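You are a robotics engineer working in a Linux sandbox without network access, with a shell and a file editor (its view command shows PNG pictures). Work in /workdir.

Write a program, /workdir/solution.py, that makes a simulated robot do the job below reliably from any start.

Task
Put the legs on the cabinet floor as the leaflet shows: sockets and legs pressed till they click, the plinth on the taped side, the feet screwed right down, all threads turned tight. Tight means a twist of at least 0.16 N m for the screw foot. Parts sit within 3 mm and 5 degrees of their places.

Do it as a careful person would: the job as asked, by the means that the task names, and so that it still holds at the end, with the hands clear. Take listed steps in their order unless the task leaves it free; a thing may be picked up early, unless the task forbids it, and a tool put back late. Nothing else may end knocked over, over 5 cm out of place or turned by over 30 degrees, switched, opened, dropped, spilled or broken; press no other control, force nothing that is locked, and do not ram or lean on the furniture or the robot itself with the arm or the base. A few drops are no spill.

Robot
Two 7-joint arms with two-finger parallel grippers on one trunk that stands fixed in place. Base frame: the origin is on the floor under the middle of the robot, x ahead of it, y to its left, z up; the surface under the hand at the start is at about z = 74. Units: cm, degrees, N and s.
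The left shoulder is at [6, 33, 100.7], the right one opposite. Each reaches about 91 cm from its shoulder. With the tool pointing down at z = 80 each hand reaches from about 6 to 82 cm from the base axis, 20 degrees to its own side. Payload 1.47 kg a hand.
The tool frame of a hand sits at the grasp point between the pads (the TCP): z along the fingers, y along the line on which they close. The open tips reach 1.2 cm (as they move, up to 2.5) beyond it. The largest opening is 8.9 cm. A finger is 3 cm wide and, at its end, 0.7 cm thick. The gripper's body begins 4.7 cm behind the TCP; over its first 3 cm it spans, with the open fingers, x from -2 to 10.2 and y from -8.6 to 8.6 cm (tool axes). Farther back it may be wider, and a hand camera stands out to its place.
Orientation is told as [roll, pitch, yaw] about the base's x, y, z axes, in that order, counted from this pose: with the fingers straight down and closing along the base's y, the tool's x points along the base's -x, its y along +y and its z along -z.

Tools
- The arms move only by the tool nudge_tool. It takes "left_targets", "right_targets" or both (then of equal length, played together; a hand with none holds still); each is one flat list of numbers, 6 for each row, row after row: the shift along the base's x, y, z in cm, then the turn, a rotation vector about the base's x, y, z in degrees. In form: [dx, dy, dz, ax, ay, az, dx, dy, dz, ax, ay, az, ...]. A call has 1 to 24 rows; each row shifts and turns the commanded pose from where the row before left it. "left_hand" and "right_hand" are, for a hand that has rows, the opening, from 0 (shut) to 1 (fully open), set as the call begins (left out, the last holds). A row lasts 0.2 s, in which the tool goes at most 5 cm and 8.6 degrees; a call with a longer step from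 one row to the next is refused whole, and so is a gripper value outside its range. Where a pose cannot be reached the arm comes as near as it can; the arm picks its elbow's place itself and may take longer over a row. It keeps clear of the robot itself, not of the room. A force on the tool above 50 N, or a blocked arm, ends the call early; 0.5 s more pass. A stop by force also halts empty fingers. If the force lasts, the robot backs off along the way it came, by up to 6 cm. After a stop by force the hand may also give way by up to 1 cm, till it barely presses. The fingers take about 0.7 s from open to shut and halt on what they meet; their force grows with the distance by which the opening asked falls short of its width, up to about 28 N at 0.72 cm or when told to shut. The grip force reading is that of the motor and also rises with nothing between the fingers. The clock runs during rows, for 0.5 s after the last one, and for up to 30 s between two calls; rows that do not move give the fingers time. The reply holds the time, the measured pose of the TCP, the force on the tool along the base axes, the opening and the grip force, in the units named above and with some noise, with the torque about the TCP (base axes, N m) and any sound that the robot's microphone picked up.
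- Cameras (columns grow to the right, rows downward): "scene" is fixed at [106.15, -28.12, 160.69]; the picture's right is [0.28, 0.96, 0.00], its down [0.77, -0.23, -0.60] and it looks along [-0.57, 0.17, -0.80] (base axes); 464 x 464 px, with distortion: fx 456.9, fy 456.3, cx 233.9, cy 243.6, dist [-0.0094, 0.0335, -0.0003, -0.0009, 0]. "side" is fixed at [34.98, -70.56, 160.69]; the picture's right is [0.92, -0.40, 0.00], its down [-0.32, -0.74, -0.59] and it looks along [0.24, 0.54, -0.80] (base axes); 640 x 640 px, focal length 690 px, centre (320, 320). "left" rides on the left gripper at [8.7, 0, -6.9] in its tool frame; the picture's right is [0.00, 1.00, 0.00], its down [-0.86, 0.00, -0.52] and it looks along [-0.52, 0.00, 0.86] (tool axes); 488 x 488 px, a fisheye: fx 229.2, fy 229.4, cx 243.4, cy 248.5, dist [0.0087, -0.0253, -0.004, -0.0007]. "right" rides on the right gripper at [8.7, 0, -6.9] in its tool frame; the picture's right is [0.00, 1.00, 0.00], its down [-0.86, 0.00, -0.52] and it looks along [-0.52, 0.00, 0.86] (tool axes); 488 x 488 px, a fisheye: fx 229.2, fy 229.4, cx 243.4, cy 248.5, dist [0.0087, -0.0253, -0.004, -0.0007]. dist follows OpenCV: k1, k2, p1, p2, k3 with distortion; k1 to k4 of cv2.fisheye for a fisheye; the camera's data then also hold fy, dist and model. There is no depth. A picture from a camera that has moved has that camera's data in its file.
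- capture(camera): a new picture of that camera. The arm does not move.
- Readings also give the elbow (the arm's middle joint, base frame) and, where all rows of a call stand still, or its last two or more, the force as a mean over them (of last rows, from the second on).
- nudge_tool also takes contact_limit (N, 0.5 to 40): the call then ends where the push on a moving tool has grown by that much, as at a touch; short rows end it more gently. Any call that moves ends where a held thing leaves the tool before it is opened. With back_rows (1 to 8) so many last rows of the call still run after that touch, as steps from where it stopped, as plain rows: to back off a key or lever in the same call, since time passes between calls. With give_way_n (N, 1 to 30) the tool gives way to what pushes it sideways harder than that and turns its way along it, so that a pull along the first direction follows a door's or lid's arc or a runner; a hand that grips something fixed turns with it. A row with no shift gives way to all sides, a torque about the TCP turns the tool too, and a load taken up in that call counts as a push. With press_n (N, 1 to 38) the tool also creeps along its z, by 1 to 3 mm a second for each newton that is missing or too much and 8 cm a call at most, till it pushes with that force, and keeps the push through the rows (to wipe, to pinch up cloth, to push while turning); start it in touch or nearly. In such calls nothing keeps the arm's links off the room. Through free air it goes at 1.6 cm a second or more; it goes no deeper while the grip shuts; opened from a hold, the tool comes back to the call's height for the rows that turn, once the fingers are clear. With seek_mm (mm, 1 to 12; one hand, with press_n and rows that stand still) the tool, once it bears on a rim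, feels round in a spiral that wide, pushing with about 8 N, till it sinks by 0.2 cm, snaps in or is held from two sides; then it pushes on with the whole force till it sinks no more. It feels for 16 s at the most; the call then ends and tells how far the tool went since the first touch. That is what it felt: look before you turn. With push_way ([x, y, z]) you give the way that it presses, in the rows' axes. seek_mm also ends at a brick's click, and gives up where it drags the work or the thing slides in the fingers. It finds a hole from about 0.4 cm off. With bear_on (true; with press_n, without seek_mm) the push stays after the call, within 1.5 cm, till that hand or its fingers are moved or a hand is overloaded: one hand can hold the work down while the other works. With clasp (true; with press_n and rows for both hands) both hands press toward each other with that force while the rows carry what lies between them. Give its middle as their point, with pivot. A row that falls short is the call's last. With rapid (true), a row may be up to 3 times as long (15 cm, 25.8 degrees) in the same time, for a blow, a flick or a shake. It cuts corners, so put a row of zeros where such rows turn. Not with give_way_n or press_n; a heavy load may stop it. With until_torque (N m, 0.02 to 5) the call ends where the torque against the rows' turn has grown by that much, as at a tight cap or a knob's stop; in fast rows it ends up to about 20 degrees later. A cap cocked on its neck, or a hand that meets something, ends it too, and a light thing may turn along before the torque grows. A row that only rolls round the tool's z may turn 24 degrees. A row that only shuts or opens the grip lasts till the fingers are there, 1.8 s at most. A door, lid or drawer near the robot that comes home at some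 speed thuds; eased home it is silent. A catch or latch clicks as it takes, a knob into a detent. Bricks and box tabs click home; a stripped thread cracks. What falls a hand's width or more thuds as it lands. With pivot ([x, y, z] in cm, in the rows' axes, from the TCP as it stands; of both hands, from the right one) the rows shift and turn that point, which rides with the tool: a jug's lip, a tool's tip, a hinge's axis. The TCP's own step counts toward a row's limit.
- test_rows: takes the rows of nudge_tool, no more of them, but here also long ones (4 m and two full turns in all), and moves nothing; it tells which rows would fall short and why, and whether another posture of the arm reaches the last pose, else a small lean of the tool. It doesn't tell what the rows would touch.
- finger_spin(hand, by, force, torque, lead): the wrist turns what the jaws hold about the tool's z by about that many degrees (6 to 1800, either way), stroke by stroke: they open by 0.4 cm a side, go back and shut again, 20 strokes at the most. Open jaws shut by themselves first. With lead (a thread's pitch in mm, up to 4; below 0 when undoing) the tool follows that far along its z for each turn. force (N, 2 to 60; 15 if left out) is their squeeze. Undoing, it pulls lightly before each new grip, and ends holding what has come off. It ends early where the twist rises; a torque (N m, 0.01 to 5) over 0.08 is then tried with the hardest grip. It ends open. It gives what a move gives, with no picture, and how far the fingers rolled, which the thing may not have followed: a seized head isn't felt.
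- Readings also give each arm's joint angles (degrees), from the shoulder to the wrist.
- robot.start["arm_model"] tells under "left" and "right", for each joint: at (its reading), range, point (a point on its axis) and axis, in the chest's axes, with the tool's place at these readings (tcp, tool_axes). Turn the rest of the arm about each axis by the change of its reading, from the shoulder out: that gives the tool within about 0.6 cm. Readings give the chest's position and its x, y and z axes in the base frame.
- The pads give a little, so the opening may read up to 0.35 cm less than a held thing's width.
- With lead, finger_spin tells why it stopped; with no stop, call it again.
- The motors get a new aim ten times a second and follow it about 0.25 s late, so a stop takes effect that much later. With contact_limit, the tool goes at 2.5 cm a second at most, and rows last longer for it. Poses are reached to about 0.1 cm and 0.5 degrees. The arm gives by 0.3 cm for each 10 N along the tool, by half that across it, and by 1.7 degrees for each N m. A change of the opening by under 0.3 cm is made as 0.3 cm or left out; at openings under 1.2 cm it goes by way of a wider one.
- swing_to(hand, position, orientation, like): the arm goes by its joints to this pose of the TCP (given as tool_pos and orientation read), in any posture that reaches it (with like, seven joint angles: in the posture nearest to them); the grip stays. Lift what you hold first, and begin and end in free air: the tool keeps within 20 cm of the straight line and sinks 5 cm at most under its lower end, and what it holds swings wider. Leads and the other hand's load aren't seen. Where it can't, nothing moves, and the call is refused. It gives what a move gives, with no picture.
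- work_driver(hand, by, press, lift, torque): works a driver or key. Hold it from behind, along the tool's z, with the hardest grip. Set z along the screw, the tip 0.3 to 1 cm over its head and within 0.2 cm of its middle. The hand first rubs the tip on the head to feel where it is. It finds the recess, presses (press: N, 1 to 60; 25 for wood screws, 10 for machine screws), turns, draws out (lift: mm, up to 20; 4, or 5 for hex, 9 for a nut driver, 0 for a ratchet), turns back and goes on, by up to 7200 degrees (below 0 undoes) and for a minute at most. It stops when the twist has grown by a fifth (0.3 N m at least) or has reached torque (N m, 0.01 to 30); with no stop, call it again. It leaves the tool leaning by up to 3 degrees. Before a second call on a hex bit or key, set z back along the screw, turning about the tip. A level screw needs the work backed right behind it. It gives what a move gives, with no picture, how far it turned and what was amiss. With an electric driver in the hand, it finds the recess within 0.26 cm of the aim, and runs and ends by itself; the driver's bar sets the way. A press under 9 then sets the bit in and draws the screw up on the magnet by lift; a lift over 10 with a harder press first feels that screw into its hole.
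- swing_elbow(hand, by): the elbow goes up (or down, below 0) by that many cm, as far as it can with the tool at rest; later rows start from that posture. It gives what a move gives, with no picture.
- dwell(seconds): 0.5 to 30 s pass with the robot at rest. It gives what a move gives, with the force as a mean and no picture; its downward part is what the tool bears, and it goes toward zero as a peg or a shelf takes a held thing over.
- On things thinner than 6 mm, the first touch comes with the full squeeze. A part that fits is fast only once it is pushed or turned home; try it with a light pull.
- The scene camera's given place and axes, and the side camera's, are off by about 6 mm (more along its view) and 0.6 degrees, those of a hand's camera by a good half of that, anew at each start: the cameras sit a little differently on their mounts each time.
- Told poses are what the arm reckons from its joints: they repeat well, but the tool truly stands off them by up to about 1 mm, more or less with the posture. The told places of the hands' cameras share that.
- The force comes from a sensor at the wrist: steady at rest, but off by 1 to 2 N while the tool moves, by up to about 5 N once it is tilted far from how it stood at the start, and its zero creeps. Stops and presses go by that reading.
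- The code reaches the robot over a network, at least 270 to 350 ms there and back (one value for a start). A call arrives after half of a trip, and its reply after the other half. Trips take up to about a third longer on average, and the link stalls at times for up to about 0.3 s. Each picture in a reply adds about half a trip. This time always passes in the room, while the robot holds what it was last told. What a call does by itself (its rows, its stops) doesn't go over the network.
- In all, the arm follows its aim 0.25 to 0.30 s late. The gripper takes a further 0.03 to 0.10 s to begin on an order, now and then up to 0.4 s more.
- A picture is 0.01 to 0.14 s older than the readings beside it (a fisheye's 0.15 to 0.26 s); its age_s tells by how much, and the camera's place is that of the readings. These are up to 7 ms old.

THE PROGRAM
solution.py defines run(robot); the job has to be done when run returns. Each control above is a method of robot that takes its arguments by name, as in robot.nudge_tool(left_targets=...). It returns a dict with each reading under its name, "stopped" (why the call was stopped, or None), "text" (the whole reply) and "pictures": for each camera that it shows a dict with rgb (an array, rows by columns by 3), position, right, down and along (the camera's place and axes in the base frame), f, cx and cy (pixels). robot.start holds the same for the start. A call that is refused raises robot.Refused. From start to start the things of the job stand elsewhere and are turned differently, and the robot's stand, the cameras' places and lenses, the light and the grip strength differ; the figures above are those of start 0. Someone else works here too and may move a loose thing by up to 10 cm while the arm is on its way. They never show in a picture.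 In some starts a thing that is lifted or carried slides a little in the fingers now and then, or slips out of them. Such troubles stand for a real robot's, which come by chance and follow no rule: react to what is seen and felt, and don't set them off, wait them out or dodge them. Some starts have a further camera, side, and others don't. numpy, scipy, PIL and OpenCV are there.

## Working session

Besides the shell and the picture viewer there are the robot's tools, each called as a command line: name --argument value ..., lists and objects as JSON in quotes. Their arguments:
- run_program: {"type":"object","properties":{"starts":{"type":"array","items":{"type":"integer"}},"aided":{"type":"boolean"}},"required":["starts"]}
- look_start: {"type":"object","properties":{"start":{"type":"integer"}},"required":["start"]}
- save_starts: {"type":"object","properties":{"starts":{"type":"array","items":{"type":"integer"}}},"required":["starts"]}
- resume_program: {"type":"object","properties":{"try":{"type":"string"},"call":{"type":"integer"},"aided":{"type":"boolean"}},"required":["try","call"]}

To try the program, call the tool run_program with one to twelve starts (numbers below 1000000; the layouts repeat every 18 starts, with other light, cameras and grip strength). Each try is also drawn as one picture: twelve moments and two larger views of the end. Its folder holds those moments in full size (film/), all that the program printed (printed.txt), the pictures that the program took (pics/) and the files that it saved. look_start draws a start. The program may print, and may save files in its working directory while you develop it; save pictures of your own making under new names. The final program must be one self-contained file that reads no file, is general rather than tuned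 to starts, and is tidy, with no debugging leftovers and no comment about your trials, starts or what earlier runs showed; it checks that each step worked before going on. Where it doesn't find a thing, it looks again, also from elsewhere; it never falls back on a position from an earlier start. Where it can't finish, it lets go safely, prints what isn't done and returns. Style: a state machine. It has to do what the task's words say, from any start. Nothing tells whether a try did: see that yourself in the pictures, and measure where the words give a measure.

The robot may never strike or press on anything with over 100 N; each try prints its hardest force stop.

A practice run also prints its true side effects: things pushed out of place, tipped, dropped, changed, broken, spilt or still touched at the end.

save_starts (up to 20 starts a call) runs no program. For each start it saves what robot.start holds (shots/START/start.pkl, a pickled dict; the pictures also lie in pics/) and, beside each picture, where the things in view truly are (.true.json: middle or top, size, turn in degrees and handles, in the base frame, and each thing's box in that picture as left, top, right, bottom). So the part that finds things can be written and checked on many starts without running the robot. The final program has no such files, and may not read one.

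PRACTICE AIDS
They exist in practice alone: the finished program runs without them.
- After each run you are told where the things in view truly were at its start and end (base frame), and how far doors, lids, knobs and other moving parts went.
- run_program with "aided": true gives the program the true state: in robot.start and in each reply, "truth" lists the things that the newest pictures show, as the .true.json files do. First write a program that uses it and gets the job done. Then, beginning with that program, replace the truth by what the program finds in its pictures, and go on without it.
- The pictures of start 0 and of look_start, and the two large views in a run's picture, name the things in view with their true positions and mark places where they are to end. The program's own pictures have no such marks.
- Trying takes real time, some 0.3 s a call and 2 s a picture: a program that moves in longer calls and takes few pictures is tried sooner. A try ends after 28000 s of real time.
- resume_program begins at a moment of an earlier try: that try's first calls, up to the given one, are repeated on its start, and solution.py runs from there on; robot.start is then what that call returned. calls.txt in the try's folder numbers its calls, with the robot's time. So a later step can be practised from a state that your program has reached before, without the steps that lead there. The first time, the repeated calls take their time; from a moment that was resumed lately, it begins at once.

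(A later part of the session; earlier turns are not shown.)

```bash
cd /workdir/dev; cat src/50_arms.py
```

```text
# --------------------------------------------------------------------------
# The arms
# --------------------------------------------------------------------------

UPPER_ARM, FOREARM, FOREARM_BEND = 29.8, 35.1, 12.7 * DEG
WRIST_BACK, WRIST_SIDE, FULL_STRETCH = 24.7, 7.6, UPPER_ARM + FOREARM
MOST_ROWS = 24
OUT_OF_REACH = "out of reach"


class Trouble(Exception):
    """A step did not go as planned."""


def tool_pose(place, yaw, tilt=(0, 0, 0)):
    """The tool turned from straight down, first about the vertical and then by the tilt."""
    return pose_of(place, turn(np.asarray(tilt, float)) @ turn(Z * yaw) @ DOWNWARD)


def yaw_and_tilt(tool):
    tilt = tilt_of(-tool[:3, 2])
    return yaw_of(turn(-tilt) @ tool[:3, :3] @ DOWNWARD), tilt


def way_off(tools):
    """The way nearest to straight up along which open fingers leave what lies between them."""
    closing = tools[..., :3, 1]
    return unit(Z - closing * closing[..., 2:])


class Arm:
    """One arm.  It keeps the commanded pose, from which the robot counts its rows."""

    def __init__(self, link, side):
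        self.link, self.side = link, side
        self.outward = 1 if side == "left" else -1
        chest = pose_of(link.reply["chest position"], np.array(link.reply["chest axes"]).T)
        self.shoulder = carry(chest, link.robot.start["arm_model"][side]["point"][0])
        self.aim = self.pose
        self.camera = Camera()
        self.force_zero = self.torque_zero = np.zeros(3)

    def reading(self, name):
        return np.array(self.link.reply[f"{self.side}_{name}"], float)

    @property
    def pose(self):
        axes = Rotation.from_euler("xyz", self.reading("orientation"), degrees=True).as_matrix()
        return pose_of(self.reading("tool_pos"), axes @ DOWNWARD)

    @property
    def width(self):
        return float(self.reading("width"))

    def wrist_place(self, tools):
        """Where the wrist is from the shoulder for these tool poses: along the tool and across it."""
        way = tools[..., :3, 3] - WRIST_BACK * tools[..., :3, 2] - self.shoulder
        along = (way * tools[..., :3, 2]).sum(axis=-1)
        return along, np.sqrt(np.maximum((way ** 2).sum(axis=-1) - along ** 2, 0)) - WRIST_SIDE

    def stretch(self, tools):
        return np.hypot(*self.wrist_place(tools))

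    def wrist_bend(self, tools):
        """The angle between the forearm and the tool with the elbow up; near zero the wrist moves wildly."""
        along, across = self.wrist_place(tools)
        stretch = np.hypot(along, across)
        corner = np.arccos(np.clip((stretch ** 2 + FOREARM ** 2 - UPPER_ARM ** 2) / (2 * FOREARM * stretch), -1, 1))
        return np.arctan2(across, along) - corner - FOREARM_BEND

    def bearing(self, tools):
        way = tools[..., :3, 3] - WRIST_BACK * tools[..., :3, 2] - self.shoulder
        return np.arctan2(way[..., 1], way[..., 0])

    def roll(self, tools):
        """About the last joint's angle: zero with the camera on the side away from the shoulder."""
        camera, up = tools[..., :3, 0], -tools[..., :3, 2]
        level = camera - camera[..., 2:] / np.maximum(1 + up[..., 2:], 1e-6) * (up + Z)
        return wrap(np.arctan2(level[..., 1], level[..., 0]) - self.bearing(tools))

    def strain(self, tools):
        """How awkward these tool poses are for the arm; infinite for those that it cannot take."""
        stretch = np.maximum(self.stretch(tools), self.stretch(tools + np.outer(np.eye(4)[2], np.eye(4)[3]) * 4))
        lean = np.arccos(np.clip(-tools[..., 2, 2], -1, 1)) / DEG
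        bearing, roll = self.bearing(tools), np.abs(self.roll(tools)) / DEG
        aside = np.abs(tools[..., 1, 2] * np.cos(bearing) - tools[..., 0, 2] * np.sin(bearing))
        excesses = (lean / 25, 1.5 * aside, (roll / 140) ** 4, (stretch - 60) / 3, (28 - stretch) / 4,
                    (25 - self.wrist_bend(tools) / DEG) / 12)
        is_able = (20 < stretch) & (stretch < FULL_STRETCH - 0.8) & (lean < 56) & (roll < 165 - 50 * aside)
        return np.where(is_able, sum(np.maximum(excess, 0) ** 2 for excess in excesses), np.inf)

    def within_reach(self, tool, margin=0.5):
        """The pose, drawn toward the shoulder as far as need be."""
        while self.stretch(tool) > FULL_STRETCH - margin:
            tool = shifted(tool, turn(Z * self.bearing(tool)) @ X * -0.2)
        return tool

    def rolled_pose(self, place, roll, lean=0.0):
        """The tool at a place with this roll, its body leaning toward the shoulder."""
        bearing = self.bearing(tool_pose(place, 0))
        return tool_pose(place, bearing + math.pi + roll, turn(Z * bearing) @ Y * -lean)

    def swing(self, control, **arguments):
        try:
            self.link.call(control, hand=self.side, **arguments)
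        except self.link.robot.Refused:
            return
        self.mend_aim()

    def mend_aim(self):
        """Takes the measured pose for the commanded one, if the arm at rest is not where it was sent."""
        if math.dist(self.aim[:3, 3], self.pose[:3, 3]) > 0.2 or np.linalg.norm(turn_between(self.aim, self.pose)) > DEG:
            self.aim = self.pose

    def regain_posture(self, goal):
        """Swings the tool to a goal nearby, in a posture whose joints are far from their limits."""
        angles = Rotation.from_matrix(goal[:3, :3] @ DOWNWARD).as_euler("xyz", degrees=True)
        last = self.outward * self.roll(goal) / DEG + 20
        self.swing("swing_to", position=goal[:3, 3].tolist(), orientation=angles.tolist(),
                   like=[-75.0, 25.0, 50.0, 115.0, -20.0, 80.0, float(last)])

    def raise_elbow(self):
        """Brings the elbow back up if it has strayed to a side, where the arm might meet the room."""
        ahead = turn(Z * self.bearing(self.aim)) @ X
        if abs(np.cross(ahead, self.reading("elbow") - self.shoulder)[2]) > 8:
            self.swing("swing_elbow", by=15)

    def sweep(self, start, end, is_present=False):
        """Poses from start to end on a straight line, rolling the way that the wrist allows."""
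        (yaw, tilt), (end_yaw, end_tilt) = yaw_and_tilt(start), yaw_and_tilt(end)
        roll = self.roll(start)
        if is_present:
            joint = self.outward * self.reading("joint angles")[6] * DEG
            roll = joint + wrap(roll - joint) if abs(roll) > 2 else roll
        spin = self.bearing(end) + self.roll(end) - self.bearing(start) - roll
        shift = end[:3, 3] - start[:3, 3]
        angle = abs(spin) + np.linalg.norm(end_tilt - tilt)
        count = max(1, math.ceil(max(np.linalg.norm(shift) / 3.5, angle / (8 * DEG))))
        return [tool_pose(start[:3, 3] + shift * part, yaw + spin * part, tilt + (end_tilt - tilt) * part)
                for part in np.arange(1, count + 1) / count]

    def rows(self, poses):
        """Rounded steps from the aim through the poses, each of which makes up for the rounding before it."""
        rows, pose = [], self.aim
        for goal in poses:
            shift, spin = (goal[:3, 3] - pose[:3, 3]).round(2), (turn_between(pose, goal) / DEG).round(1)
            pose = pose_of(pose[:3, 3] + shift, turn(spin * DEG) @ pose[:3, :3])
            rows += shift.tolist() + spin.tolist()
        return rows

    def can_follow(self, poses):
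        picks = np.unique(np.linspace(0, len(poses) - 1, MOST_ROWS).round().astype(int))
        try:
            reply = self.link.call("test_rows", **{self.side + "_targets": self.rows([poses[i] for i in picks])})
        except self.link.robot.Refused:
            return False
        return "fall short" not in reply["text"]

    def nudge(self, poses, width=None, **options):
        """Sets the opening and goes through the poses.  Tells why it stopped, or None."""
        if width is not None:
            options[self.side + "_hand"] = min(1.0, width / WIDEST)
        for first in range(0, len(poses), MOST_ROWS):
            batch = poses[first:first + MOST_ROWS]
            reply = self.link.call("nudge_tool", **{self.side + "_targets": self.rows(batch)}, **options)
            options.pop(self.side + "_hand", None)
            stop = reply["stopped"] or (OUT_OF_REACH if OUT_OF_REACH in reply["text"] else None)
            self.aim = self.pose if stop else batch[-1]
            if stop:
                return stop
        return None

    def follow(self, poses, width=None, **options):
        """Goes through the poses in free air."""
        stop = self.nudge(poses, width, **options)
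        if stop:
            raise Trouble(f"the {self.side} arm stopped: {stop}")

    def line(self, shift, step):
        count = max(1, math.ceil(np.linalg.norm(shift) / step))
        return [shifted(self.aim, shift * (row + 1) / count) for row in range(count)]

    def picture(self, screens):
        """A view taken at rest; the own gripper and the screens hide part of it."""
        self.link.call("dwell", seconds=0.5)
        self.mend_aim()
        return self.view_of(self.link.call("capture", camera=self.side), screens)

    def view_of(self, reply, screens):
        own = [shape.at(self.pose) for shape in finger_shapes(self.width) + PALM]
        return View(reply["pictures"][self.side], self.camera, own + screens)

    @property
    def shapes(self):
        return [shape.at(self.pose) for shape in finger_shapes(self.width) + PALM + WRIST]

    def set_width(self, width):
        self.nudge([self.aim] * 3, width)

    def touch_down(self, depth, force, step=0.4, up=Z):
        """Lowers the tool by the depth at most.  Tells whether it touched something."""
        step = max(step, depth / MOST_ROWS + 1e-6)
        return self.nudge(self.line(-up * depth, step), contact_limit=force) is not None

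    def seek(self):
        """Feels round for the hole under the held part.  Tells whether the part sank into it."""
        stop = self.nudge([self.aim] * 3, press_n=12, seek_mm=4, push_way=[0, 0, -1])
        self.aim = self.pose
        return "sank" in str(stop)

    def tare(self):
        self.force_zero, self.torque_zero = self.reading("force"), self.reading("torque")

    @property
    def force(self):
        return self.reading("force") - self.force_zero

    @property
    def twist(self):
        """The clockwise torque that the tool exerts about the vertical."""
        return (self.reading("torque") - self.torque_zero)[2]

    def bear_down(self, force, floor):
        """Pushes straight down, giving way to the sides, until a click, this force or this height.  Then eases off."""
        clicks = self.link.clicks
        for _ in range(14):
            if self.link.clicks > clicks or self.force[2] > force or self.pose[2, 3] < floor:
                break
            aside, down = np.clip(0.035 * self.force[:2], -0.3, 0.3), min(0.6, (force + 4 - self.force[2]) / 30)
            if self.nudge([shifted(self.aim, (*aside, -down))] * 3):
                break
        self.nudge(paced([self.aim, self.pose]) + [self.pose] * 2)


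class Link:
    """The robot's controls, with its latest readings and the clicks that it has heard."""

    def __init__(self, robot):
        self.robot = robot
        self.reply = robot.start
        self.clicks = 0

    def call(self, control, **arguments):
        reply = getattr(self.robot, control)(**arguments)
        if "left_tool_pos" in reply:
            self.reply = reply
        self.clicks += "snap" in str(reply.get("heard"))
        return reply
```

```bash
cd /workdir/dev; cat src/60_planning.py src/70_bench.py
```

```text
# --------------------------------------------------------------------------
# Grasps and ways
# --------------------------------------------------------------------------

HOVER = 5.0
STROKE_STEP = 10 * DEG


@dataclass(eq=False)
class Grasp:
    """The tool's pose in a part's frame, the width that is held and the opening before and after."""
    tool: np.ndarray
    width: float
    opening: float
    cost: float = 0.0

    @cached_property
    def fingers(self):
        return np.concatenate([finger_points(self.opening), finger_points(self.width)])


def side_grasp(width, play, lean, lowest, corner=None, yaw=0, cost=0.0):
    """A grasp across a part's axis, leaning about the closing line.

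    The pads' lowest corner is at the height lowest and that far from the axis.
    With a lean above zero the camera is on the high side.
    """
    lean *= DEG
    axes, side = turn(Y * lean) @ DOWNWARD, math.copysign(1, lean)
    if corner is None:
        corner = max(0.7, 1.5 * math.cos(lean) - 1.3 * abs(math.sin(lean)))
    tips = np.array((side * corner, 0, lowest)) + 1.5 * side * axes[:, 0]
    tool = flat_pose(0, 0, 0, yaw * DEG) @ pose_of(tips - tip_length(width) * axes[:, 2], axes)
    return Grasp(tool, width, width + play, cost + (lean / (35 * DEG)) ** 2)


def pad_grasp(width, opening, axes, point, depth, offset, cost):
    """A grasp with this point of the part between the pads, that deep behind their tips and that far off their middle."""
    return Grasp(pose_of(point + axes @ (offset, 0, depth - tip_length(width)), axes), width, opening, cost)


def end_grasp(depth, offset, side):
    """A grasp on a leg's two end faces."""
    axes = np.array([side * Y, side * Z, X]).T
    return pad_grasp(LEG_HEIGHT, WIDEST, axes, Z * LEG_HEIGHT / 2, depth, offset, 3 - depth + abs(offset))


def lying_grasp(height, lean, side):
    """A grasp across a lying leg, that far from its lower end, leaning along it."""
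    lean *= DEG
    depth = (1.15 - 1.5 * abs(math.sin(lean))) / math.cos(lean)
    return pad_grasp(2.84, 4.7, turn(Y * side * (math.pi / 2 + lean)) @ DOWNWARD, Z * height, depth, 0,
                     2 + 2 * lean ** 2 + 0.4 * abs(height - LEG_HEIGHT / 2))


def stud_grasp(lean):
    """A grasp on a foot's stud from its free end."""
    grasp = side_grasp(1.62, 2.2, lean, 1.55, 0.1)
    return Grasp(pose_of(Z * FOOT_HEIGHT, turn(Y * math.pi)) @ grasp.tool, grasp.width, grasp.opening)


def flange_grasp(lean):
    """A grasp on the rim of a socket's flange."""
    return pad_grasp(5.76, 7.6, turn(Y * lean * DEG) @ DOWNWARD, Z * 0.18, 0.9, 0, 1)


LEANS = (0, 10, 15, 20, 25, 30, 35, 40, -10, -20, -30, -40)
GRASPS = {
    SOCKET: [side_grasp(3.92, 1.9, lean, 0.65, yaw=yaw) for lean in LEANS for yaw in (0, 90)],
    LEG: [side_grasp(2.84, 2.2, lean, 4.6) for lean in LEANS]
    + [side_grasp(2.84, 2.2, lean, 4.2, 3 * math.cos(lean * DEG) - 1.15, cost=0.5) for lean in (-36, -42, -50, 45, 60)]
    + [lying_grasp(*choice) for choice in itertools.product((1.8, 3.9, 6.0), (0, 15, -15, 28, -28, 40), (1, -1))]
    + [end_grasp(0.9, 0, side) for side in (1, -1)]
    + [end_grasp(0.45, offset, side) for offset in (0, 0.5, -0.5, 0.9, -0.9) for side in (1, -1)],
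    FOOT: [side_grasp(4.76, 1.6, lean, lowest, cost=0.3 * lowest) for lean in LEANS + (50, -50) for lowest in (1.2, 1.95)]
    + [pad_grasp(4.76, 6.4, turn(Y * lean * DEG) @ DOWNWARD, Z * 2.55, 0.9, 0, 3) for lean in (65, -65, 80, -80)],
    PLINTH: [side_grasp(1.52, 2.6, lean, 3.7, yaw=yaw) for lean in (0, 10, -10, 20, -20) for yaw in (0, 180)],
}
TURNOVER_GRASPS = {
    SOCKET: [side_grasp(3.92, 1.9, lean, 1.2) for lean in (0, 20, -20, 40, -40)]
    + [flange_grasp(side * lean) for lean in (50, 70, 90, 110, 130, 145) for side in (1, -1)],
    FOOT: GRASPS[FOOT] + [stud_grasp(side * lean) for lean in (25, 40, 50, 65, 80) for side in (1, -1)],
}
SYMMETRIES = {kind: np.array([flat_pose(0, 0, 0, index * 2 * math.pi / count) for index in range(count)])
              for kind, count in ((SOCKET, 2), (LEG, 36), (FOOT, 36), (PLINTH, 1))}


def obstacles_of(things):
    """The things' shapes, grown by how far the gripper is to keep off them, and the table."""
    margins = {PANEL: 0.0, BOARD: np.array((0.3, 0.3, 0)), LEAFLET: 1.0}
    return [TABLE] + [shape.grown(margins.get(thing.kind, 0.25)) for thing in things for shape in thing.shapes]


def crowding(tools, grasp, obstacles):
    """A cost for each tool pose that brings the gripper near the obstacles; infinite if it would touch."""
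    fingers = clearance(obstacles, carry_all(tools, grasp.fingers), 0.6)
    body = clearance(obstacles, carry_all(tools, body_points(grasp.opening)), 2.0)
    return np.where((fingers > 0.12) & (body > 0.6), 1.5 * (0.6 - fingers) + (2.0 - body), np.inf)


class Spot:
    """A place of a part, with the ways in which the arms could hold it there."""

    def __init__(self, part, obstacles, failures, site=None, grasps=None, turns=None):
        self.part, self.obstacles, self.failures, self.site = part, obstacles, failures, site
        self.grasps = grasps or GRASPS[part.kind]
        turns = SYMMETRIES[part.kind] if turns is None else turns
        self.tools = part.pose @ turns[None] @ np.array([grasp.tool for grasp in self.grasps])[:, None]
        self.strains, self.holds = {}, {}

    def strain(self, arm):
        """The arm's strain for each grasp and turn, raised near the poses that have failed."""
        if arm not in self.strains:
            strain = arm.strain(self.tools)
            for failed in (tool for who, tool in self.failures if who is arm):
                likeness = (self.tools[..., :3, :3] * failed[:3, :3]).sum(axis=(-1, -2))
                is_near = np.linalg.norm(self.tools[..., :3, 3] - failed[:3, 3], axis=-1) < 3
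                strain = strain + 6 * is_near * ramp(likeness, 2.85, 3.0)
            self.strains[arm] = strain
        return self.strains[arm]

    def hold(self, arm, index):
        """The cost and the tool pose of the best turn of this grasp."""
        if (arm, index) not in self.holds:
            costs, tools = self.strain(arm)[index].copy(), self.tools[index]
            able, grasp = np.isfinite(costs), self.grasps[index]
            if able.any():
                above = tools[able]
                above[:, :3, 3] += way_off(above) * HOVER
                costs[able] += np.maximum(crowding(tools[able], grasp, self.obstacles),
                                          crowding(above, grasp, self.obstacles))
            self.holds[arm, index] = costs.min(), tools[np.argmin(costs)]
        return self.holds[arm, index]


@dataclass(eq=False)
class Move:
    """One arm takes a part at one spot and leaves it at another."""
    cost: float
    arm: Arm = None
    grasp: Grasp = None
    start: Spot = None
    end: Spot = None
    pick: np.ndarray = None
    place: np.ndarray = None
    is_turnover: bool = False

    @property
    def part(self):
        return self.start.part


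def cheapest_move(arms, start, end, limit=np.inf):
    grasps, best = start.grasps, Move(limit)
    bounds = [(start.strain(arm)[index].min() + end.strain(arm)[index].min() + grasp.cost, arm, index)
              for arm in arms for index, grasp in enumerate(grasps)]
    for bound, arm, index in sorted(bounds, key=lambda entry: entry[0]):
        if bound >= best.cost:
            break
        cost, pick = start.hold(arm, index)
        if cost < best.cost:
            more, place = end.hold(arm, index)
            if cost + more + grasps[index].cost < best.cost:
                best = Move(cost + more + grasps[index].cost, arm, grasps[index], start, end, pick, place)
    return best if best.arm else Move(np.inf)


def cheapest_chain(arms, start, end, stops, extra=6.0):
    """The cost of getting a part from start to end, by way of a stop if that is better, and the first move."""
    first = cheapest_move(arms, start, end)
    total = first.cost
    for stop in stops if total > extra + 3 else ():
        second = cheapest_move(arms, stop, end, total - extra)
        if second.arm:
            move = cheapest_move(arms, start, stop, total - extra - second.cost)
            if move.arm:
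                total, first = move.cost + second.cost + extra, move
    return total, first


@dataclass(eq=False)
class Turning:
    """One arm turns a foot clockwise, in strokes that begin with the tool at this pose in the foot's frame."""
    arm: Arm
    grasp: Grasp
    foot: Thing
    start: np.ndarray
    stroke: float
    angle: float = 0.0
    total: float = 0.0
    is_snug: bool = False

    def arc(self, end, step, sink=0.0):
        """Tool poses from the present angle round the foot to another, sinking on the way."""
        parts = np.linspace(0, 1, max(1, math.ceil(abs(end - self.angle) / step)) + 1)[1:]
        return [self.foot.pose @ flat_pose(0, 0, -sink * part ** 0.5, -self.angle - (end - self.angle) * part) @ self.start
                for part in parts]


def best_turning(arms, foot, obstacles, failures):
    """The way to turn a foot with the longest easy stroke."""
    spot, found = Spot(foot, obstacles, failures), []
    for arm, (index, grasp) in itertools.product(arms, enumerate(GRASPS[FOOT])):
        tools, strain = spot.tools[index], spot.strain(arm)[index]
        if carry(grasp.tool, grasp.fingers)[:, 2].min() > 1.5 or grasp.cost > 2.9 or np.isfinite(strain).sum() < 6:
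            continue
        order = np.argsort(-arm.roll(tools))
        tools, costs = tools[order], (strain + crowding(tools, grasp, obstacles))[order]
        for first, last in itertools.combinations(range(len(tools)), 2):
            found.append((12 * math.log(last - first) - costs[first:last + 1].max() - grasp.cost,
                          (arm, grasp, foot, inverse(foot.pose) @ tools[first], (last - first) * STROKE_STEP)))
    best = best_of(found, -np.inf)
    if not best:
        raise Trouble("neither hand can turn a foot")
    return Turning(*best)


def best_touch(arms, part, obstacles, failures):
    """The arm, the opening and the tool pose with which the fingertips bear on the middle of a part's top."""
    width, top = {SOCKET: 2.6, LEG: 1.3}.get(part.kind, 0), max(shape.high[2] for shape in part.kind.shapes)
    grasps = [side_grasp(width, 0, lean, top, 0 if lean else 1.5) for lean in LEANS]
    spot = Spot(part, obstacles, failures, grasps=grasps, turns=SYMMETRIES[LEG])
    found = [(-spot.hold(arm, index)[0] - grasp.cost, (arm, width, spot.hold(arm, index)[1]))
             for arm in arms for index, grasp in enumerate(grasps)]
    best = best_of(found, -np.inf)
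    if not best:
        raise Trouble(f"neither hand can press the {part.kind.name}")
    return best


def route(arm, start, goal, obstacles, width, load=None, is_present=True):
    """Tool poses from start to goal: up, across as low as is free, and down.

    The load is the points of what the hand holds, in the tool's frame.
    """
    points = np.concatenate([finger_points(width), body_points(width)] + ([] if load is None else [load]))
    lowest = max(start[2, 3], goal[2, 3])
    for height in np.arange(lowest, max(lowest, 112) + 0.1, 1.5):
        for bulge in (0, 5, 10):
            up, over = (shifted(pose, Z * (height - pose[2, 3])) for pose in (start, goal))
            across = [up] + arm.sweep(up, over, is_present)
            bends = np.sin(np.linspace(0, math.pi, len(across))) * min(bulge, len(across) / 2)
            across = [arm.within_reach(shifted(pose, -X * bend)) for pose, bend in zip(across, bends)]
            ends = [min(1.2, clearance(obstacles, carry(pose, points)) - 0.05) for pose in (start, goal)]
            needs = np.full(len(across), 1.2)
            needs[[0, -1]] = ends
            if (clearance(obstacles, carry_all(np.array(across), points), 1.3) >= needs).all():
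                return paced([start] + across + [goal])
    raise Trouble(f"no free way for the {arm.side} arm")


def paced(poses):
    """The poses after the first, with more between them where a step is too long for a row."""
    rows = []
    for start, end in zip(poses, poses[1:]):
        shift, spin = end[:3, 3] - start[:3, 3], turn_between(start, end)
        count = math.ceil(max(np.linalg.norm(shift) / 3.6, np.linalg.norm(spin) / (8.3 * DEG)) - 1e-4)
        rows += [pose_of(start[:3, 3] + shift * part, turn(spin * part) @ start[:3, :3])
                 for part in np.arange(1, count + 1) / max(count, 1)]
    return rows or poses[-1:]
# --------------------------------------------------------------------------
# What is known about the bench
# --------------------------------------------------------------------------

ORDER = (SOCKET, LEG, PLINTH, FOOT)
GONE, THERE = 0.3, 0.62
PANEL_SPOTS = ((0, 0.5), (-4, 0.5), (4, 0.5), (0, 5), (0, -4))
BOARD_SPOTS = ((-7.4, -0.6), (0, -0.6), (7.4, -0.6))

# The tilts at which a fallen part is let go, so that it settles more upright than it lay; and what that detour costs.
TURNOVER_TILTS = {SOCKET: (24, 50, 70, 110), FOOT: (50, 65, 78, 90)}
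TURNOVER_COST = 25


class Bench:
    """The things on the table: the panel with what is fitted to it, the loose parts and the rest.

    A fitted part is known by its kind and site.  It is home once it has clicked, is tight or is right down.
    """

    def __init__(self):
        self.panel = self.leaflet = None
        self.boards = [None, None]
        self.loose = []
        self.fitted = {}
        self.home = set()
        self.doubted = []

    @property
    def assembly(self):
        return [self.panel] + list(self.fitted.values())

    @property
    def things(self):
        return [thing for thing in self.assembly + [self.leaflet] + self.boards + self.loose if thing]

    def apart_from(self, *things):
        return [thing for thing in self.things if thing not in things]

    def open_sites(self, kind):
        return [site for site in range(len(SEATS[kind])) if (kind, site) not in self.fitted]

    def seat(self, kind, site):
        return self.panel.pose @ SEATS[kind][site]

    def rest_on(self, kind, site):
        """Where a part is left on its site; a foot stands on its thread until it is turned."""
        return shifted(self.seat(kind, site), Z * THREAD_LENGTH * (kind is FOOT))

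    def move_panel(self, pose):
        motion = pose @ inverse(self.panel.pose)
        for thing in self.assembly:
            thing.pose = motion @ thing.pose

    def fit_panel(self, views, reach):
        return fit(self.assembly, views, shapes_of(self.apart_from(*self.assembly)), ON_SURFACE, reach)

    def track_panel(self, views):
        """Fits the assembly to the views, searching for it if it has moved far.  Tells whether it was found."""
        before = self.panel.pose
        if self.fit_panel(views, 1.0) > 0.62:
            return True
        found = [(self.fit_panel(views, 0.5) + 0.05, self.panel.pose)]
        for pose in itertools.chain(*panel_places(views, 0.4)[:2]):
            if np.linalg.norm(turn_between(before, pose)) < 60 * DEG:
                self.move_panel(pose)
                found.append((self.fit_panel(views, 1.5), self.panel.pose))
        best = best_of(found, 0.55)
        self.move_panel(before if best is None else best)
        return best is not None

    def sighting(self, part, views):
        """How well the views show a part at about its pose, and how much higher than that."""
        trial = Thing(part.kind, part.pose)
        others = shapes_of(self.apart_from(part))
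        score = fit([trial], nearest_views(views, part.middle, 8), others, (0.2, 0.2, 0.5, 0, 0, 0), 0.6)
        return score, trial.pose[2, 3] - part.pose[2, 3]

    def uppermost(self):
        """The fitted parts that have nothing fitted into them, with their keys."""
        return [((kind, site), part) for (kind, site), part in self.fitted.items()
                if ({SOCKET: LEG, LEG: FOOT}.get(kind), site) not in self.fitted]

    def check_sites(self, views):
        """Forgets the fitted parts that are gone, and notes those that have dropped onto their sites."""
        for key, part in self.uppermost():
            if self.sighting(part, views)[0] < GONE:
                del self.fitted[key]
                self.home.discard(key)
        kind = self.due_kind()
        for site in self.open_sites(kind) if kind else ():
            part = Thing(kind, self.rest_on(kind, site))
            score, rise = self.sighting(part, views)
            if score > THERE and rise < 0.7:
                self.fitted[kind, site] = Thing(kind, shifted(part.pose, Z * min(rise, 0) * (kind is FOOT)))

    def take_stock(self, views):
        """Finds the loose parts and their boards anew."""
        before, self.loose = self.loose, []
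        self.check_sites(views)
        known = self.assembly + [self.leaflet] * bool(self.leaflet)
        if self.open_sites(PLINTH):
            self.loose += filter(None, [find_plinth(views, shapes_of(known))])
        kinds = [kind for kind in (SOCKET, LEG, FOOT) if self.open_sites(kind)]
        self.loose += [part for part in find_parts(views, self.panel, known + self.loose, kinds)
                       if sum(math.dist(part.middle, place) < 1 for place in self.doubted) < 2]
        self.boards = [find_board(slots, self.loose, board) for slots, board in zip(BOARD_SLOTS, self.boards)]
        for part in self.loose:
            if part.kind is SOCKET and is_in_slot(part):
                part.pose = flat_pose(*part.pose[:3, 3], yaw_of(self.boards[0].pose) + 90 * DEG)
            elif part.kind is SOCKET and part.pose[2, 2] > 0.99:
                settle_pegs(part, nearest_views(views, part.middle, 10), before)
            elif part.kind is SOCKET and part.pose[2, 2] > 0.5:
                align_by_ribs(part, nearest_views(views, part.middle, 10), 44)

    def confirm(self, part, views):
        """Fits a loose part to close views.  Tells whether it is where it was thought to be."""
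        before, middle, enough = part.pose, part.middle, 0.55 if is_in_slot(part) else 0.45
        slack = ON_SURFACE if part.kind is PLINTH or abs(before[2, 2]) < 0.99 else ON_SURFACE[:5] + (0,)
        if fit([part], views, shapes_of(self.apart_from(part)) + [TABLE], slack, 0.7) > enough and gap(before, part.pose) < 0.8:
            return True
        self.doubted.append(middle)
        return False

    def note_fitted(self, part, site, is_home):
        self.loose.remove(part)
        part.pose = self.rest_on(part.kind, site)
        self.fitted[part.kind, site] = part
        if is_home:
            self.home.add((part.kind, site))

    def loosen(self, key, rise):
        """Notes that a fitted part stands too high on its site, so that it is to be taken and fitted anew."""
        part = self.fitted.pop(key)
        part.pose = shifted(part.pose, Z * rise)
        self.loose.append(part)

    def due_kind(self):
        return next((kind for kind in ORDER if self.open_sites(kind)), None)

    def undone(self):
        counts = [(sum((kind, site) not in self.home for site in range(len(SEATS[kind]))), kind) for kind in ORDER]
        return [f"{count} x {kind.name}" for count, kind in counts if count]

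    def missing(self):
        return [kind for kind in ORDER if sum(part.kind is kind for part in self.loose) < len(self.open_sites(kind))]

    def free_spot(self, part):
        """A point on the panel with nothing but this part near it, or None."""
        others = shapes_of(self.apart_from(part, self.panel))
        spots = [carry(self.panel.pose, (*spot, 0)) for spot in PANEL_SPOTS]
        return next((spot for spot in spots if clearance(others, spot[None], 7) > 6), None)

    def stops(self, rests, obstacles, surfaces):
        """Parts in these rests on the free spots of the surfaces, where one can be set down to be taken anew."""
        spots = [surface.pose @ pose_of((*spot, 0)) for surface in surfaces if surface
                 for spot in (PANEL_SPOTS if surface is self.panel else BOARD_SPOTS)]
        parts = [Thing(rest.kind, spot @ flat_pose(0, 0, 0, yaw * DEG) @ rest.pose)
                 for rest, spot in itertools.product(rests, spots) for yaw in range(0, 360, 20 if len(rest.yaws) > 1 else 360)]
        return [part for part in parts if clearance(obstacles, skin(part.shapes[:2], 1.5) + Z * 0.7) > 0.6]

    def turnover(self, arms, part, obstacles, failures):
        """The move that takes a fallen part anyhow and leaves it on a free spot as upright as can be."""
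        def spot_of(thing):
            return Spot(thing, obstacles, failures, None, TURNOVER_GRASPS[part.kind], SYMMETRIES[LEG])

        start, best = spot_of(part), Move(np.inf)
        for tilt in TURNOVER_TILTS[part.kind]:
            if best.arm or tilt * DEG > np.linalg.norm(tilt_of(part.pose[:3, 2])) + 0.3:
                break
            for stop in self.stops([resting(part.kind, tilt, 2)], obstacles, [self.panel] + self.boards):
                move = cheapest_move(arms, start, spot_of(Thing(part.kind, shifted(stop.pose, Z * 0.6))), best.cost)
                best = replace(move, is_turnover=True) if move.arm else best
        return best

    def next_move(self, arms, kind, failures):
        """The move to make now, so that all parts of this kind get to their sites with the least strain."""
        parts, sites = [part for part in self.loose if part.kind is kind], self.open_sites(kind)
        costs, moves = np.zeros((len(parts), len(sites))), {}
        for row, part in enumerate(parts):
            obstacles = obstacles_of(self.apart_from(part))
            start = Spot(part, obstacles, failures)
            stops = [Spot(stop, obstacles, failures) for stop in self.stops(STOP_RESTS[kind], obstacles, [self.panel])]
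            for column, site in enumerate(sites):
                end = Spot(Thing(kind, self.rest_on(kind, site)), obstacles, failures, site)
                costs[row, column], moves[row, column] = cheapest_chain(
                    arms, start, end, () if is_in_slot(part) and len(parts) > 1 else stops)
            if kind in TURNOVER_TILTS and not is_in_slot(part) and costs[row].min() > TURNOVER_COST:
                move = self.turnover(arms, part, obstacles, failures)
                if move.cost + TURNOVER_COST < costs[row].min():
                    return move
        pairs = [pair for pair in zip(*linear_sum_assignment(np.minimum(costs, 100))) if moves[pair].arm]
        return max((moves[pair] for pair in pairs), default=None,
                   key=lambda move: (not is_in_slot(move.part), move.cost))
```

```bash
cd /workdir/dev; cat src/80_job.py
```

```text
# --------------------------------------------------------------------------
# The job, as a state machine
# --------------------------------------------------------------------------

SAFE_HEIGHT = 87.5
MOST_SETBACKS, MOST_SECONDS = 30, 5000

# Where a hand looks from: ahead and outward of the panel's middle, height, roll and lean in degrees.
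PANEL_LOOKS = [(0, 0, 102, -130, 0), (0, 0, 91, -90, 0), (0, 0, 91, 0, 25), (0, 0, 91, 120, 0)]
TABLE_LOOKS = [(-8, 28, 97, 120, 0), (8, 30, 97, 60, 0), (8, 30, 97, -60, 0), (-8, 30, 97, -120, 0)]
WIDER_LOOKS = [(-16, 10, 97, -60, 0), (-14, 42, 99, 0, 0), (14, 46, 99, 110, 10), (22, 22, 99, -110, 20)]
SEARCH_LOOKS = [(-6, 4, 106, 120, 0), (4, 22, 106, 0, 10), (4, 4, 106, -120, 0)]
FINAL_LOOKS = [(-6, 16, 95, 110, 0), (6, 16, 95, -110, 0), (0, 0, 93, 0, 20)]
MIDDLE_OF_TABLE = np.array((56.0, 0.0))

# How far above its rest a part first meets the rim that it has to pass, and how far it may slide while pushed.
LEAD_INS = {SOCKET: 1.1, LEG: 2.4, PLINTH: 4.2, FOOT: 0.45}
SLIDES = {SOCKET: 1.6, LEG: 0.5, PLINTH: 0.5, FOOT: 0.5}
PUSHES = {SOCKET: 40, LEG: 40, PLINTH: 8, FOOT: 25}
CLICKING = (SOCKET, LEG)
SEATED = 0.25

# What is tried in turn where a part meets the rim: turns of a socket in degrees; shifts and turns of the plinth.
SOCKET_TRIES = (0, 0, 5, -5)
PLINTH_TRIES = np.concatenate([[(0, 0, 0)], ring(6) * 0.18, [(0, 0, 0.7), (0, 0, -0.7)], ring(10) * 0.34,
                               [(0, 0, 1.4), (0, 0, -1.4)], ring(12) * 0.5])

# Twists of a foot in N m: it runs free below the first, is tight from the second, and at its stop from the third.
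FREE_TWIST, TIGHT_TWIST, STOP_TWIST = 0.12, 0.2, 0.36


class Job:
    """Each state is a method that does one step and gives the next state, or None at the end."""

    def __init__(self, robot):
        self.link = Link(robot)
        self.arms = [Arm(self.link, side) for side in ("left", "right")]
        self.bench = Bench()
        self.parked, self.gauged = set(), set()
        self.failures = []
        self.setbacks = self.attempts = self.blind_surveys = self.clicks_before = 0
        self.move = self.held = self.grip = self.goal = self.key = self.turning = None

    def run(self):
        state = self.find_panel
        while state and self.setbacks < MOST_SETBACKS and self.link.reply["clock"] < MOST_SECONDS:
            try:
                state = state()
            except Exception as trouble:
                state = self.setback(trouble, self.recover)
        self.finish()

    def setback(self, what, state):
        print("Setback:", what)
        self.setbacks += 1
        return state

    # ---- Getting about and looking

    def park(self, arm):
        if arm not in self.parked:
            self.go(arm, arm.rolled_pose((44, 47 * arm.outward, 103), -arm.outward * 100 * DEG), WIDEST)
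            arm.regain_posture(arm.aim)
            self.parked.add(arm)

    def travel(self, arm, goal, width):
        for other in self.arms:
            if other is not arm:
                self.park(other)
        self.parked.discard(arm)
        self.go(arm, goal, width)

    def way(self, arm, start, goal, width):
        if self.held is None:
            return route(arm, start, goal, obstacles_of(self.bench.things), width)
        load = carry(self.held, skin(self.move.part.kind.shapes, 1.0))
        return route(arm, start, goal, obstacles_of(self.bench.apart_from(self.move.part)), self.move.grasp.width, load)

    def go(self, arm, goal, width):
        """Takes the hand to the goal by a free way; a width of None leaves the grip as it is."""
        arm.raise_elbow()
        poses = self.way(arm, arm.aim, goal, width)
        is_able = arm.can_follow(poses)
        if not is_able and self.held is None:
            self.unwind(arm, arm.rolled_pose((46, 30 * arm.outward, 104), arm.roll(goal)), width)
            poses = self.way(arm, arm.aim, goal, width)
            is_able = arm.can_follow(poses)
        if not is_able:
            self.failures.append((arm, goal))
            raise Trouble(f"the {arm.side} arm cannot get there")
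        arm.follow(poses, width)

    def unwind(self, arm, goal, width):
        """Gets the arm out of an awkward posture: toward the goal as far as it can, and the rest by its joints."""
        stop = arm.nudge(self.way(arm, arm.aim, goal, width))
        if stop and (stop != OUT_OF_REACH or arm.aim[2, 3] < SAFE_HEIGHT):
            raise Trouble(f"the {arm.side} arm stopped: {stop}")
        arm.regain_posture(goal)

    def screens(self, arm):
        return [shape for other in self.arms if other is not arm for shape in other.shapes]

    def look(self, arm):
        return arm.picture(self.screens(arm))

    def follow_panel(self, view):
        """Finds the panel in the view.  Gives its motion since it was last seen."""
        before = self.bench.panel.pose
        if not self.bench.track_panel([view]):
            raise Trouble("the panel is not where it was")
        return self.bench.panel.pose @ inverse(before)

    def tour(self, looks, middle=None):
        """Views of both hands from round the panel's middle, and from a little elsewhere after each setback."""
        views = []
        middle = (self.bench.panel.pose[:2, 3] if middle is None else middle) + 3 * np.sin(self.setbacks * np.array((2.4, 1.3)))
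        for arm in sorted(self.arms, key=lambda arm: arm in self.parked):
            for ahead, outward, height, roll, lean in looks:
                way = middle + (ahead, outward * arm.outward) - arm.shoulder[:2]
                place = arm.shoulder[:2] + unit(way) * np.clip(np.linalg.norm(way), 32, 66)
                try:
                    self.travel(arm, arm.rolled_pose((*place, height), roll * arm.outward * DEG, lean * DEG), WIDEST)
                except Trouble as trouble:
                    print("A look is left out:", trouble)
                    continue
                views.append(self.look(arm))
        return views

    # ---- States: taking in the bench

    def find_panel(self):
        views = [arm.view_of(self.link.robot.start, self.screens(arm)) for arm in self.arms] * (self.setbacks == 0)
        self.bench.panel = find_panel(views) if views else None
        if not self.bench.panel:
            views += self.tour(SEARCH_LOOKS, MIDDLE_OF_TABLE)
            self.bench.panel = find_panel(views)
        if not self.bench.panel:
            return self.setback("the panel is not in sight", self.find_panel if self.setbacks < 2 else None)
        self.bench.leaflet = find_leaflet(views, self.bench.panel)
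        return self.calibrate

    def calibrate(self):
        bench = self.bench
        views = self.tour(PANEL_LOOKS + TABLE_LOOKS)
        calibrate([arm.camera for arm in self.arms], bench.panel, views, [])
        if agreement([bench.panel], views) < 0.7:
            return self.setback("the views of the panel do not agree", self.find_panel)
        bench.leaflet = find_leaflet(views, bench.panel) or bench.leaflet
        return self.take_stock(views)

    def survey(self):
        views = self.tour(PANEL_LOOKS[1:] + TABLE_LOOKS)
        if not self.bench.track_panel(views):
            return self.setback("the panel is not where it was", self.survey)
        return self.take_stock(views)

    def take_stock(self, views):
        self.bench.take_stock(views)
        if self.bench.missing():
            self.bench.take_stock(views + self.tour(WIDER_LOOKS))
        return self.choose

    def choose(self):
        bench = self.bench
        self.key = next((key for key in bench.fitted if key not in bench.home), None)
        if self.key:
            return self.reach_foot if self.key[0] is FOOT else self.press
        kind = bench.due_kind()
        if not kind:
            return self.inspect
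        self.move, self.attempts = bench.next_move(self.arms, kind, self.failures), 0
        if self.move:
            self.blind_surveys = 0
            return self.pick
        self.blind_surveys += 1
        return self.setback(f"no {kind.name} can be taken", self.survey if self.blind_surveys < 3 else None)

    # ---- Holding a part

    def is_holding(self):
        return self.grip is not None and self.move.arm.width > 0.5

    def check_hold(self, play=0.12):
        """Raises trouble if the opening is no longer what it was when the part was taken."""
        if abs(self.move.arm.width - self.grip) > play:
            raise Trouble(f"the {self.move.part.kind.name} has slipped")

    def over(self, tool):
        return shifted(tool, Z * max(HOVER, LEAD_INS[self.move.part.kind] + 2.2))

    def height(self):
        """How far the held part is above its place."""
        return self.move.arm.pose[2, 3] - self.move.place[2, 3]

    def has_clicked(self):
        return self.link.clicks > self.clicks_before

    def lift_off(self):
        """Lifts the held part a little.  If something holds it back, puts it down again and tells so."""
        arm, low = self.move.arm, self.move.arm.aim
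        rise = arm.line(Z * 1.4, 0.5)
        arm.follow(rise + rise[-1:] * 2)
        if arm.force[2] > -3.3:
            return True
        arm.follow(arm.line(low[:3, 3] - arm.aim[:3, 3], 0.5))
        return False

    def lower(self, depth):
        self.move.arm.touch_down(depth, 2.5, 0.15)
        self.move.part.pose = self.move.arm.pose @ self.held
        self.let_go()

    def let_go(self):
        arm = self.move.arm
        self.held = self.grip = None
        arm.set_width(self.move.grasp.opening)
        arm.follow(arm.line(way_off(arm.aim) * HOVER, 1.7))

    def put_back(self):
        """Sets the held part down: a socket on the panel, anything else where it was taken; failing that, where it is."""
        move, arm = self.move, self.move.arm
        spot = self.bench.free_spot(move.part) if move.part.kind is SOCKET else None
        place = move.pick if spot is None else shifted(move.place, spot - (move.place @ self.held)[:3, 3])
        try:
            if self.lift_off():
                self.go(arm, self.over(place), None)
        except Trouble as trouble:
            print("It cannot be taken there:", trouble)
        if self.is_holding():
            self.lower(arm.aim[2, 3] - TABLE_TOP)

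    def free_hands(self):
        """Sets down what a hand holds, opens the fingers and lifts them clear."""
        for arm in self.arms:
            arm.aim = arm.pose
        if self.is_holding():
            self.put_back()
        if self.grip is not None:
            self.move.part.pose = self.move.arm.pose @ self.held
        self.held = self.grip = None
        for arm in self.arms:
            if arm not in self.parked:
                arm.set_width(min(WIDEST, arm.width + 1.2))
                arm.nudge(arm.line(Z * max(1.0, 93 - arm.aim[2, 3]), 2))

    # ---- States: moving one part

    def pick(self):
        move, arm, part, bench = self.move, self.move.arm, self.move.part, self.bench
        offset, up = inverse(part.pose) @ move.pick, way_off(move.pick)
        self.travel(arm, shifted(move.pick, up * max(HOVER, SAFE_HEIGHT - move.pick[2, 3])), move.grasp.opening)
        if not bench.confirm(part, [self.look(arm)]):
            return self.setback(f"the {part.kind.name} is not where it was", self.survey)
        move.pick = part.pose @ offset
        arm.follow(paced([arm.aim, shifted(move.pick, up * HOVER)]))
        if arm.touch_down(HOVER, 5, up=up):
            self.failures.append((arm, move.pick))
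            raise Trouble(f"the fingers met something over the {part.kind.name}")
        self.held = inverse(offset)
        self.goal = inverse(bench.panel.pose) @ move.place @ self.held
        onward = self.way(arm, self.over(move.pick), self.over(move.place), None)
        if not arm.can_follow([self.over(move.pick)] + onward + [move.place]):
            self.failures.append((arm, move.place))
            self.let_go()
            return self.setback(f"the {arm.side} arm could not bring the {part.kind.name}", self.choose)
        arm.tare()
        arm.set_width(0)
        self.grip = arm.width
        if abs(self.grip - move.grasp.width) > 0.3 or not self.lift_off():
            self.failures.append((arm, move.pick))
            self.let_go()
            return self.setback(f"the fingers could not take the {part.kind.name}", self.survey)
        arm.follow(arm.line(Z * 1.2, 0.6) + paced([shifted(arm.aim, Z * 1.2), self.over(move.pick)]))
        return self.carry

    def carry(self):
        self.go(self.move.arm, self.over(self.move.place), None)
        return self.set_down if self.move.is_turnover else self.aim

    def aim(self):
        """Sees how the part sits in the fingers and where the panel is, and corrects the place by both."""
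        move, arm, part, bench = self.move, self.move.arm, self.move.part, self.bench
        view = self.look(arm)
        self.check_hold()
        part.pose = arm.pose @ self.held
        fit_in_hand(part, arm.pose, view, shapes_of(bench.apart_from(part)), self.attempts > 0)
        self.held = inverse(arm.pose) @ part.pose
        self.follow_panel(view)
        twist = flat_pose(0, 0, 0, SOCKET_TRIES[self.attempts] * DEG * (part.kind is SOCKET))
        move.place = bench.panel.pose @ self.goal @ twist @ inverse(self.held)
        if gap(move.place, arm.aim) > 1.5:
            return self.carry
        return self.set_down if move.end.site is None else self.insert

    def set_down(self):
        move, arm = self.move, self.move.arm
        arm.follow(paced([arm.aim, self.over(move.place), shifted(move.place, Z * 1.2)]))
        pose = move.place @ self.held
        self.lower(1.8)
        move.part.pose = pose
        if move.is_turnover:
            return self.setback(f"a {move.part.kind.name} had to be turned over", self.survey)
        return self.choose

    def insert(self):
        """Lowers the part onto its site, feeling round for the way in where it meets the rim."""
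        move, arm, kind = self.move, self.move.arm, self.move.part.kind
        above = shifted(move.place, Z * (LEAD_INS[kind] + 1.0))
        self.clicks_before = self.link.clicks
        arm.follow(paced([arm.aim, self.over(move.place), above]) + [above] * 2)
        self.check_hold()
        arm.tare()
        is_in = self.feel_for_legs() if kind is PLINTH else self.feel_for_hole(LEAD_INS[kind])
        self.check_hold(0.3)
        return self.push_home if is_in or self.has_clicked() else self.retry

    def feel_for_hole(self, lead_in):
        arm = self.move.arm
        if not arm.touch_down(lead_in + 2.0, 6, 0.25) or not self.is_holding():
            return False
        return self.height() < 0.55 * lead_in or arm.seek() or self.height() < 0.55 * lead_in

    def feel_for_legs(self):
        """Lowers the plinth lightly at small offsets round the one where it sank most, until both rings pass the legs' tops."""
        move, arm, lead_in = self.move, self.move.arm, LEAD_INS[PLINTH]
        rings = move.place @ self.held @ pose_of(Y * RING_OFFSET)
        centre, lowest, index = np.zeros(3), np.inf, 0
        for _ in PLINTH_TRIES:
            x, y, yaw = offset = centre + PLINTH_TRIES[index]
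            place = rings @ flat_pose(x, y, 0, yaw * DEG) @ inverse(rings) @ move.place
            clear = min(max(self.height(), lead_in) + 0.5, lead_in + 1.6)
            arm.follow(paced([arm.aim, shifted(arm.aim, Z * (clear - self.height())), shifted(place, Z * clear)]))
            arm.touch_down(clear - lead_in + 1.3, 3, 0.13)
            self.check_hold(0.3)
            if self.height() < lead_in - 1.0:
                arm.touch_down(lead_in, 7, 0.25)
                return True
            if self.height() < lowest - 0.14:
                centre, lowest, index = offset, self.height(), 0
            index += 1
        return False

    def push_home(self):
        move, arm, kind = self.move, self.move.arm, self.move.part.kind
        if kind is not FOOT and not self.has_clicked():
            arm.bear_down(PUSHES[kind], move.place[2, 3] - SLIDES[kind])
        if kind in CLICKING and not self.has_clicked() and (kind is SOCKET or self.height() > 1.2):
            return self.retry
        is_home = self.has_clicked() if kind in CLICKING else kind is PLINTH and abs(self.height()) < SEATED
        self.bench.note_fitted(move.part, move.end.site, is_home)
        self.let_go()
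        return self.choose

    def retry(self):
        """Lifts the part to aim anew.  A socket that never goes in is taken to be a quarter turn off."""
        move, arm = self.move, self.move.arm
        self.check_hold(0.3)
        if not self.lift_off():
            self.bench.note_fitted(move.part, move.end.site, False)
            self.let_go()
            return self.choose
        arm.follow(arm.line(Z * (self.over(move.place)[2, 3] - arm.aim[2, 3]), 1.0))
        self.attempts += 1
        if self.attempts < len(SOCKET_TRIES):
            return self.setback(f"the {move.part.kind.name} missed its place", self.aim)
        self.failures.append((arm, move.place))
        self.held = self.held @ flat_pose(0, 0, 0, 90 * DEG * (move.part.kind is SOCKET))
        raise Trouble(f"the {move.part.kind.name} does not go in")

    def press(self):
        """Presses a fitted part home with the fingertips on its top, and so gauges its height."""
        bench, (kind, _), part = self.bench, self.key, self.bench.fitted[self.key]
        arm, width, tool = best_touch(self.arms, part, obstacles_of(bench.apart_from(part)), self.failures)
        self.travel(arm, shifted(tool, Z * (HOVER + LEAD_INS[kind])), width)
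        tool = self.follow_panel(self.look(arm)) @ tool
        self.clicks_before, start = self.link.clicks, LEAD_INS[kind] + 1.0
        arm.follow(paced([arm.aim, shifted(tool, Z * start)]) + [shifted(tool, Z * start)] * 2)
        arm.tare()
        if not arm.touch_down(start + 0.8, 3, 0.2):
            del bench.fitted[self.key]
            raise Trouble(f"the {kind.name} is not on its site")
        arm.bear_down(PUSHES[kind], tool[2, 3] - 0.8)
        rise = arm.pose[2, 3] - tool[2, 3]
        arm.follow(arm.line(Z * HOVER, 1.7))
        if self.has_clicked() or rise < SEATED:
            bench.home.add(self.key)
            self.gauged.add(self.key)
            return self.choose
        if kind is not FOOT:
            bench.loosen(self.key, rise)
        return self.setback(f"the {kind.name} does not go home", self.choose)

    # ---- States: screwing a foot down

    def thread_left(self):
        return self.turning.foot.pose[2, 3] - self.bench.seat(*self.key)[2, 3]

    def reach_foot(self):
        bench, foot = self.bench, self.bench.fitted[self.key]
        turning = self.turning = best_turning(self.arms, foot, obstacles_of(bench.apart_from(foot)), self.failures)
        arm = turning.arm
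        self.travel(arm, shifted(foot.pose @ turning.start, Z * HOVER), turning.grasp.opening)
        self.follow_panel(self.look(arm))
        arm.follow(paced([arm.aim, shifted(foot.pose @ turning.start, Z * HOVER)]))
        if arm.touch_down(HOVER, 5):
            raise Trouble("the fingers met something over the foot")
        while turning.stroke > 60 * DEG and not arm.can_follow(turning.arc(turning.stroke, STROKE_STEP)):
            turning.stroke -= 2 * STROKE_STEP
        turning.is_snug = self.thread_left() < 0.15
        return self.grip_foot

    def grip_foot(self):
        turning, arm = self.turning, self.turning.arm
        if turning.total > 2 * math.pi * (THREAD_LENGTH / THREAD_PITCH + 2):
            raise Trouble("a foot does not get tight")
        arm.tare()
        arm.set_width(0)
        if abs(arm.width - turning.grasp.width) > 0.3:
            raise Trouble("the foot is not in the fingers")
        return self.tighten if turning.is_snug else self.stroke

    def stroke(self):
        """Turns the foot with a light push, following it down its thread, until the stroke ends or the twist rises."""
        turning, arm, start = self.turning, self.turning.arm, self.turning.arm.aim
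        sink = min(max(self.thread_left(), 0), turning.stroke / (2 * math.pi) * THREAD_PITCH)
        stop = arm.nudge(turning.arc(turning.stroke, 8 * DEG, sink + 0.1), until_torque=0.15)
        turning.angle = min(turning.stroke, (0.2 - turn_between(start, arm.aim)[2]) % (2 * math.pi) - 0.2)
        turning.foot.pose = shifted(turning.foot.pose, -Z * sink * turning.angle / turning.stroke)
        turning.is_snug = bool(stop)
        return self.tighten if stop else self.return_stroke

    def tighten(self):
        """Turns on in small steps until the foot is at its stop, or is tight and takes the panel along."""
        turning, arm, twists, tight_turn = self.turning, self.turning.arm, [], 0.0
        while turning.is_snug and turning.angle < turning.stroke + 6 * DEG:
            step = (0.7 if tight_turn else 1.5) * DEG
            turning.angle += step
            arm.follow([turned(arm.aim, -Z * step, turning.foot.pose[:3, 3])] * 3)
            twists.append(arm.twist)
            tight_turn = (tight_turn + step) * (twists[-1] > TIGHT_TWIST)
            if twists[-1] > STOP_TWIST or tight_turn > 36 * DEG:
                return self.leave_foot
            turning.is_snug = len(twists) < 6 or max(twists[-4:]) > FREE_TWIST
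        return self.return_stroke

    def return_stroke(self):
        turning, arm = self.turning, self.turning.arm
        is_upright = arm.aim[2, 2] < -0.999
        arm.follow([arm.aim] * 2 + turning.arc(0, (20 if is_upright else 8) * DEG), turning.grasp.opening, rapid=is_upright)
        turning.total, turning.angle = turning.total + turning.angle, 0.0
        return self.grip_foot

    def leave_foot(self):
        """Lets go of the tight foot.  It is gauged unless it has been turned down the whole of its thread."""
        turning, arm = self.turning, self.turning.arm
        arm.set_width(turning.grasp.opening)
        arm.follow(arm.line(Z * HOVER, 1.7))
        turning.foot.pose = self.bench.seat(*self.key)
        if (turning.total + turning.angle) / (2 * math.pi) * THREAD_PITCH < THREAD_LENGTH - 0.15:
            return self.press
        self.bench.home.add(self.key)
        return self.choose

    # ---- States: setbacks and the end

    def recover(self):
        self.free_hands()
        return self.survey if self.bench.panel else self.find_panel

    def inspect(self):
        """Looks whether every part is on its site, and whether the feet and the plinth are right down."""
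        bench, views = self.bench, self.tour(FINAL_LOOKS)
        if not bench.track_panel(views):
            return self.setback("the panel is not where it was", self.survey)
        for key, part in bench.uppermost():
            score, rise = bench.sighting(part, views)
            if score < GONE:
                return self.setback(f"a {part.kind.name} is not on its site", self.survey)
            if part.kind not in CLICKING and rise > SEATED and key not in self.gauged:
                bench.home.discard(key)
        return self.setback("a part stands too high", self.choose) if bench.undone() else None

    def finish(self):
        try:
            self.free_hands()
            for arm in self.arms:
                self.park(arm)
        except (Trouble, self.link.robot.Refused) as trouble:
            print("The hands could not be cleared:", trouble)
        undone = self.bench.undone()
        print("Not fitted home: " + ", ".join(undone) if undone else "The job is done.")


def run(robot):
    Job(robot).run()
```

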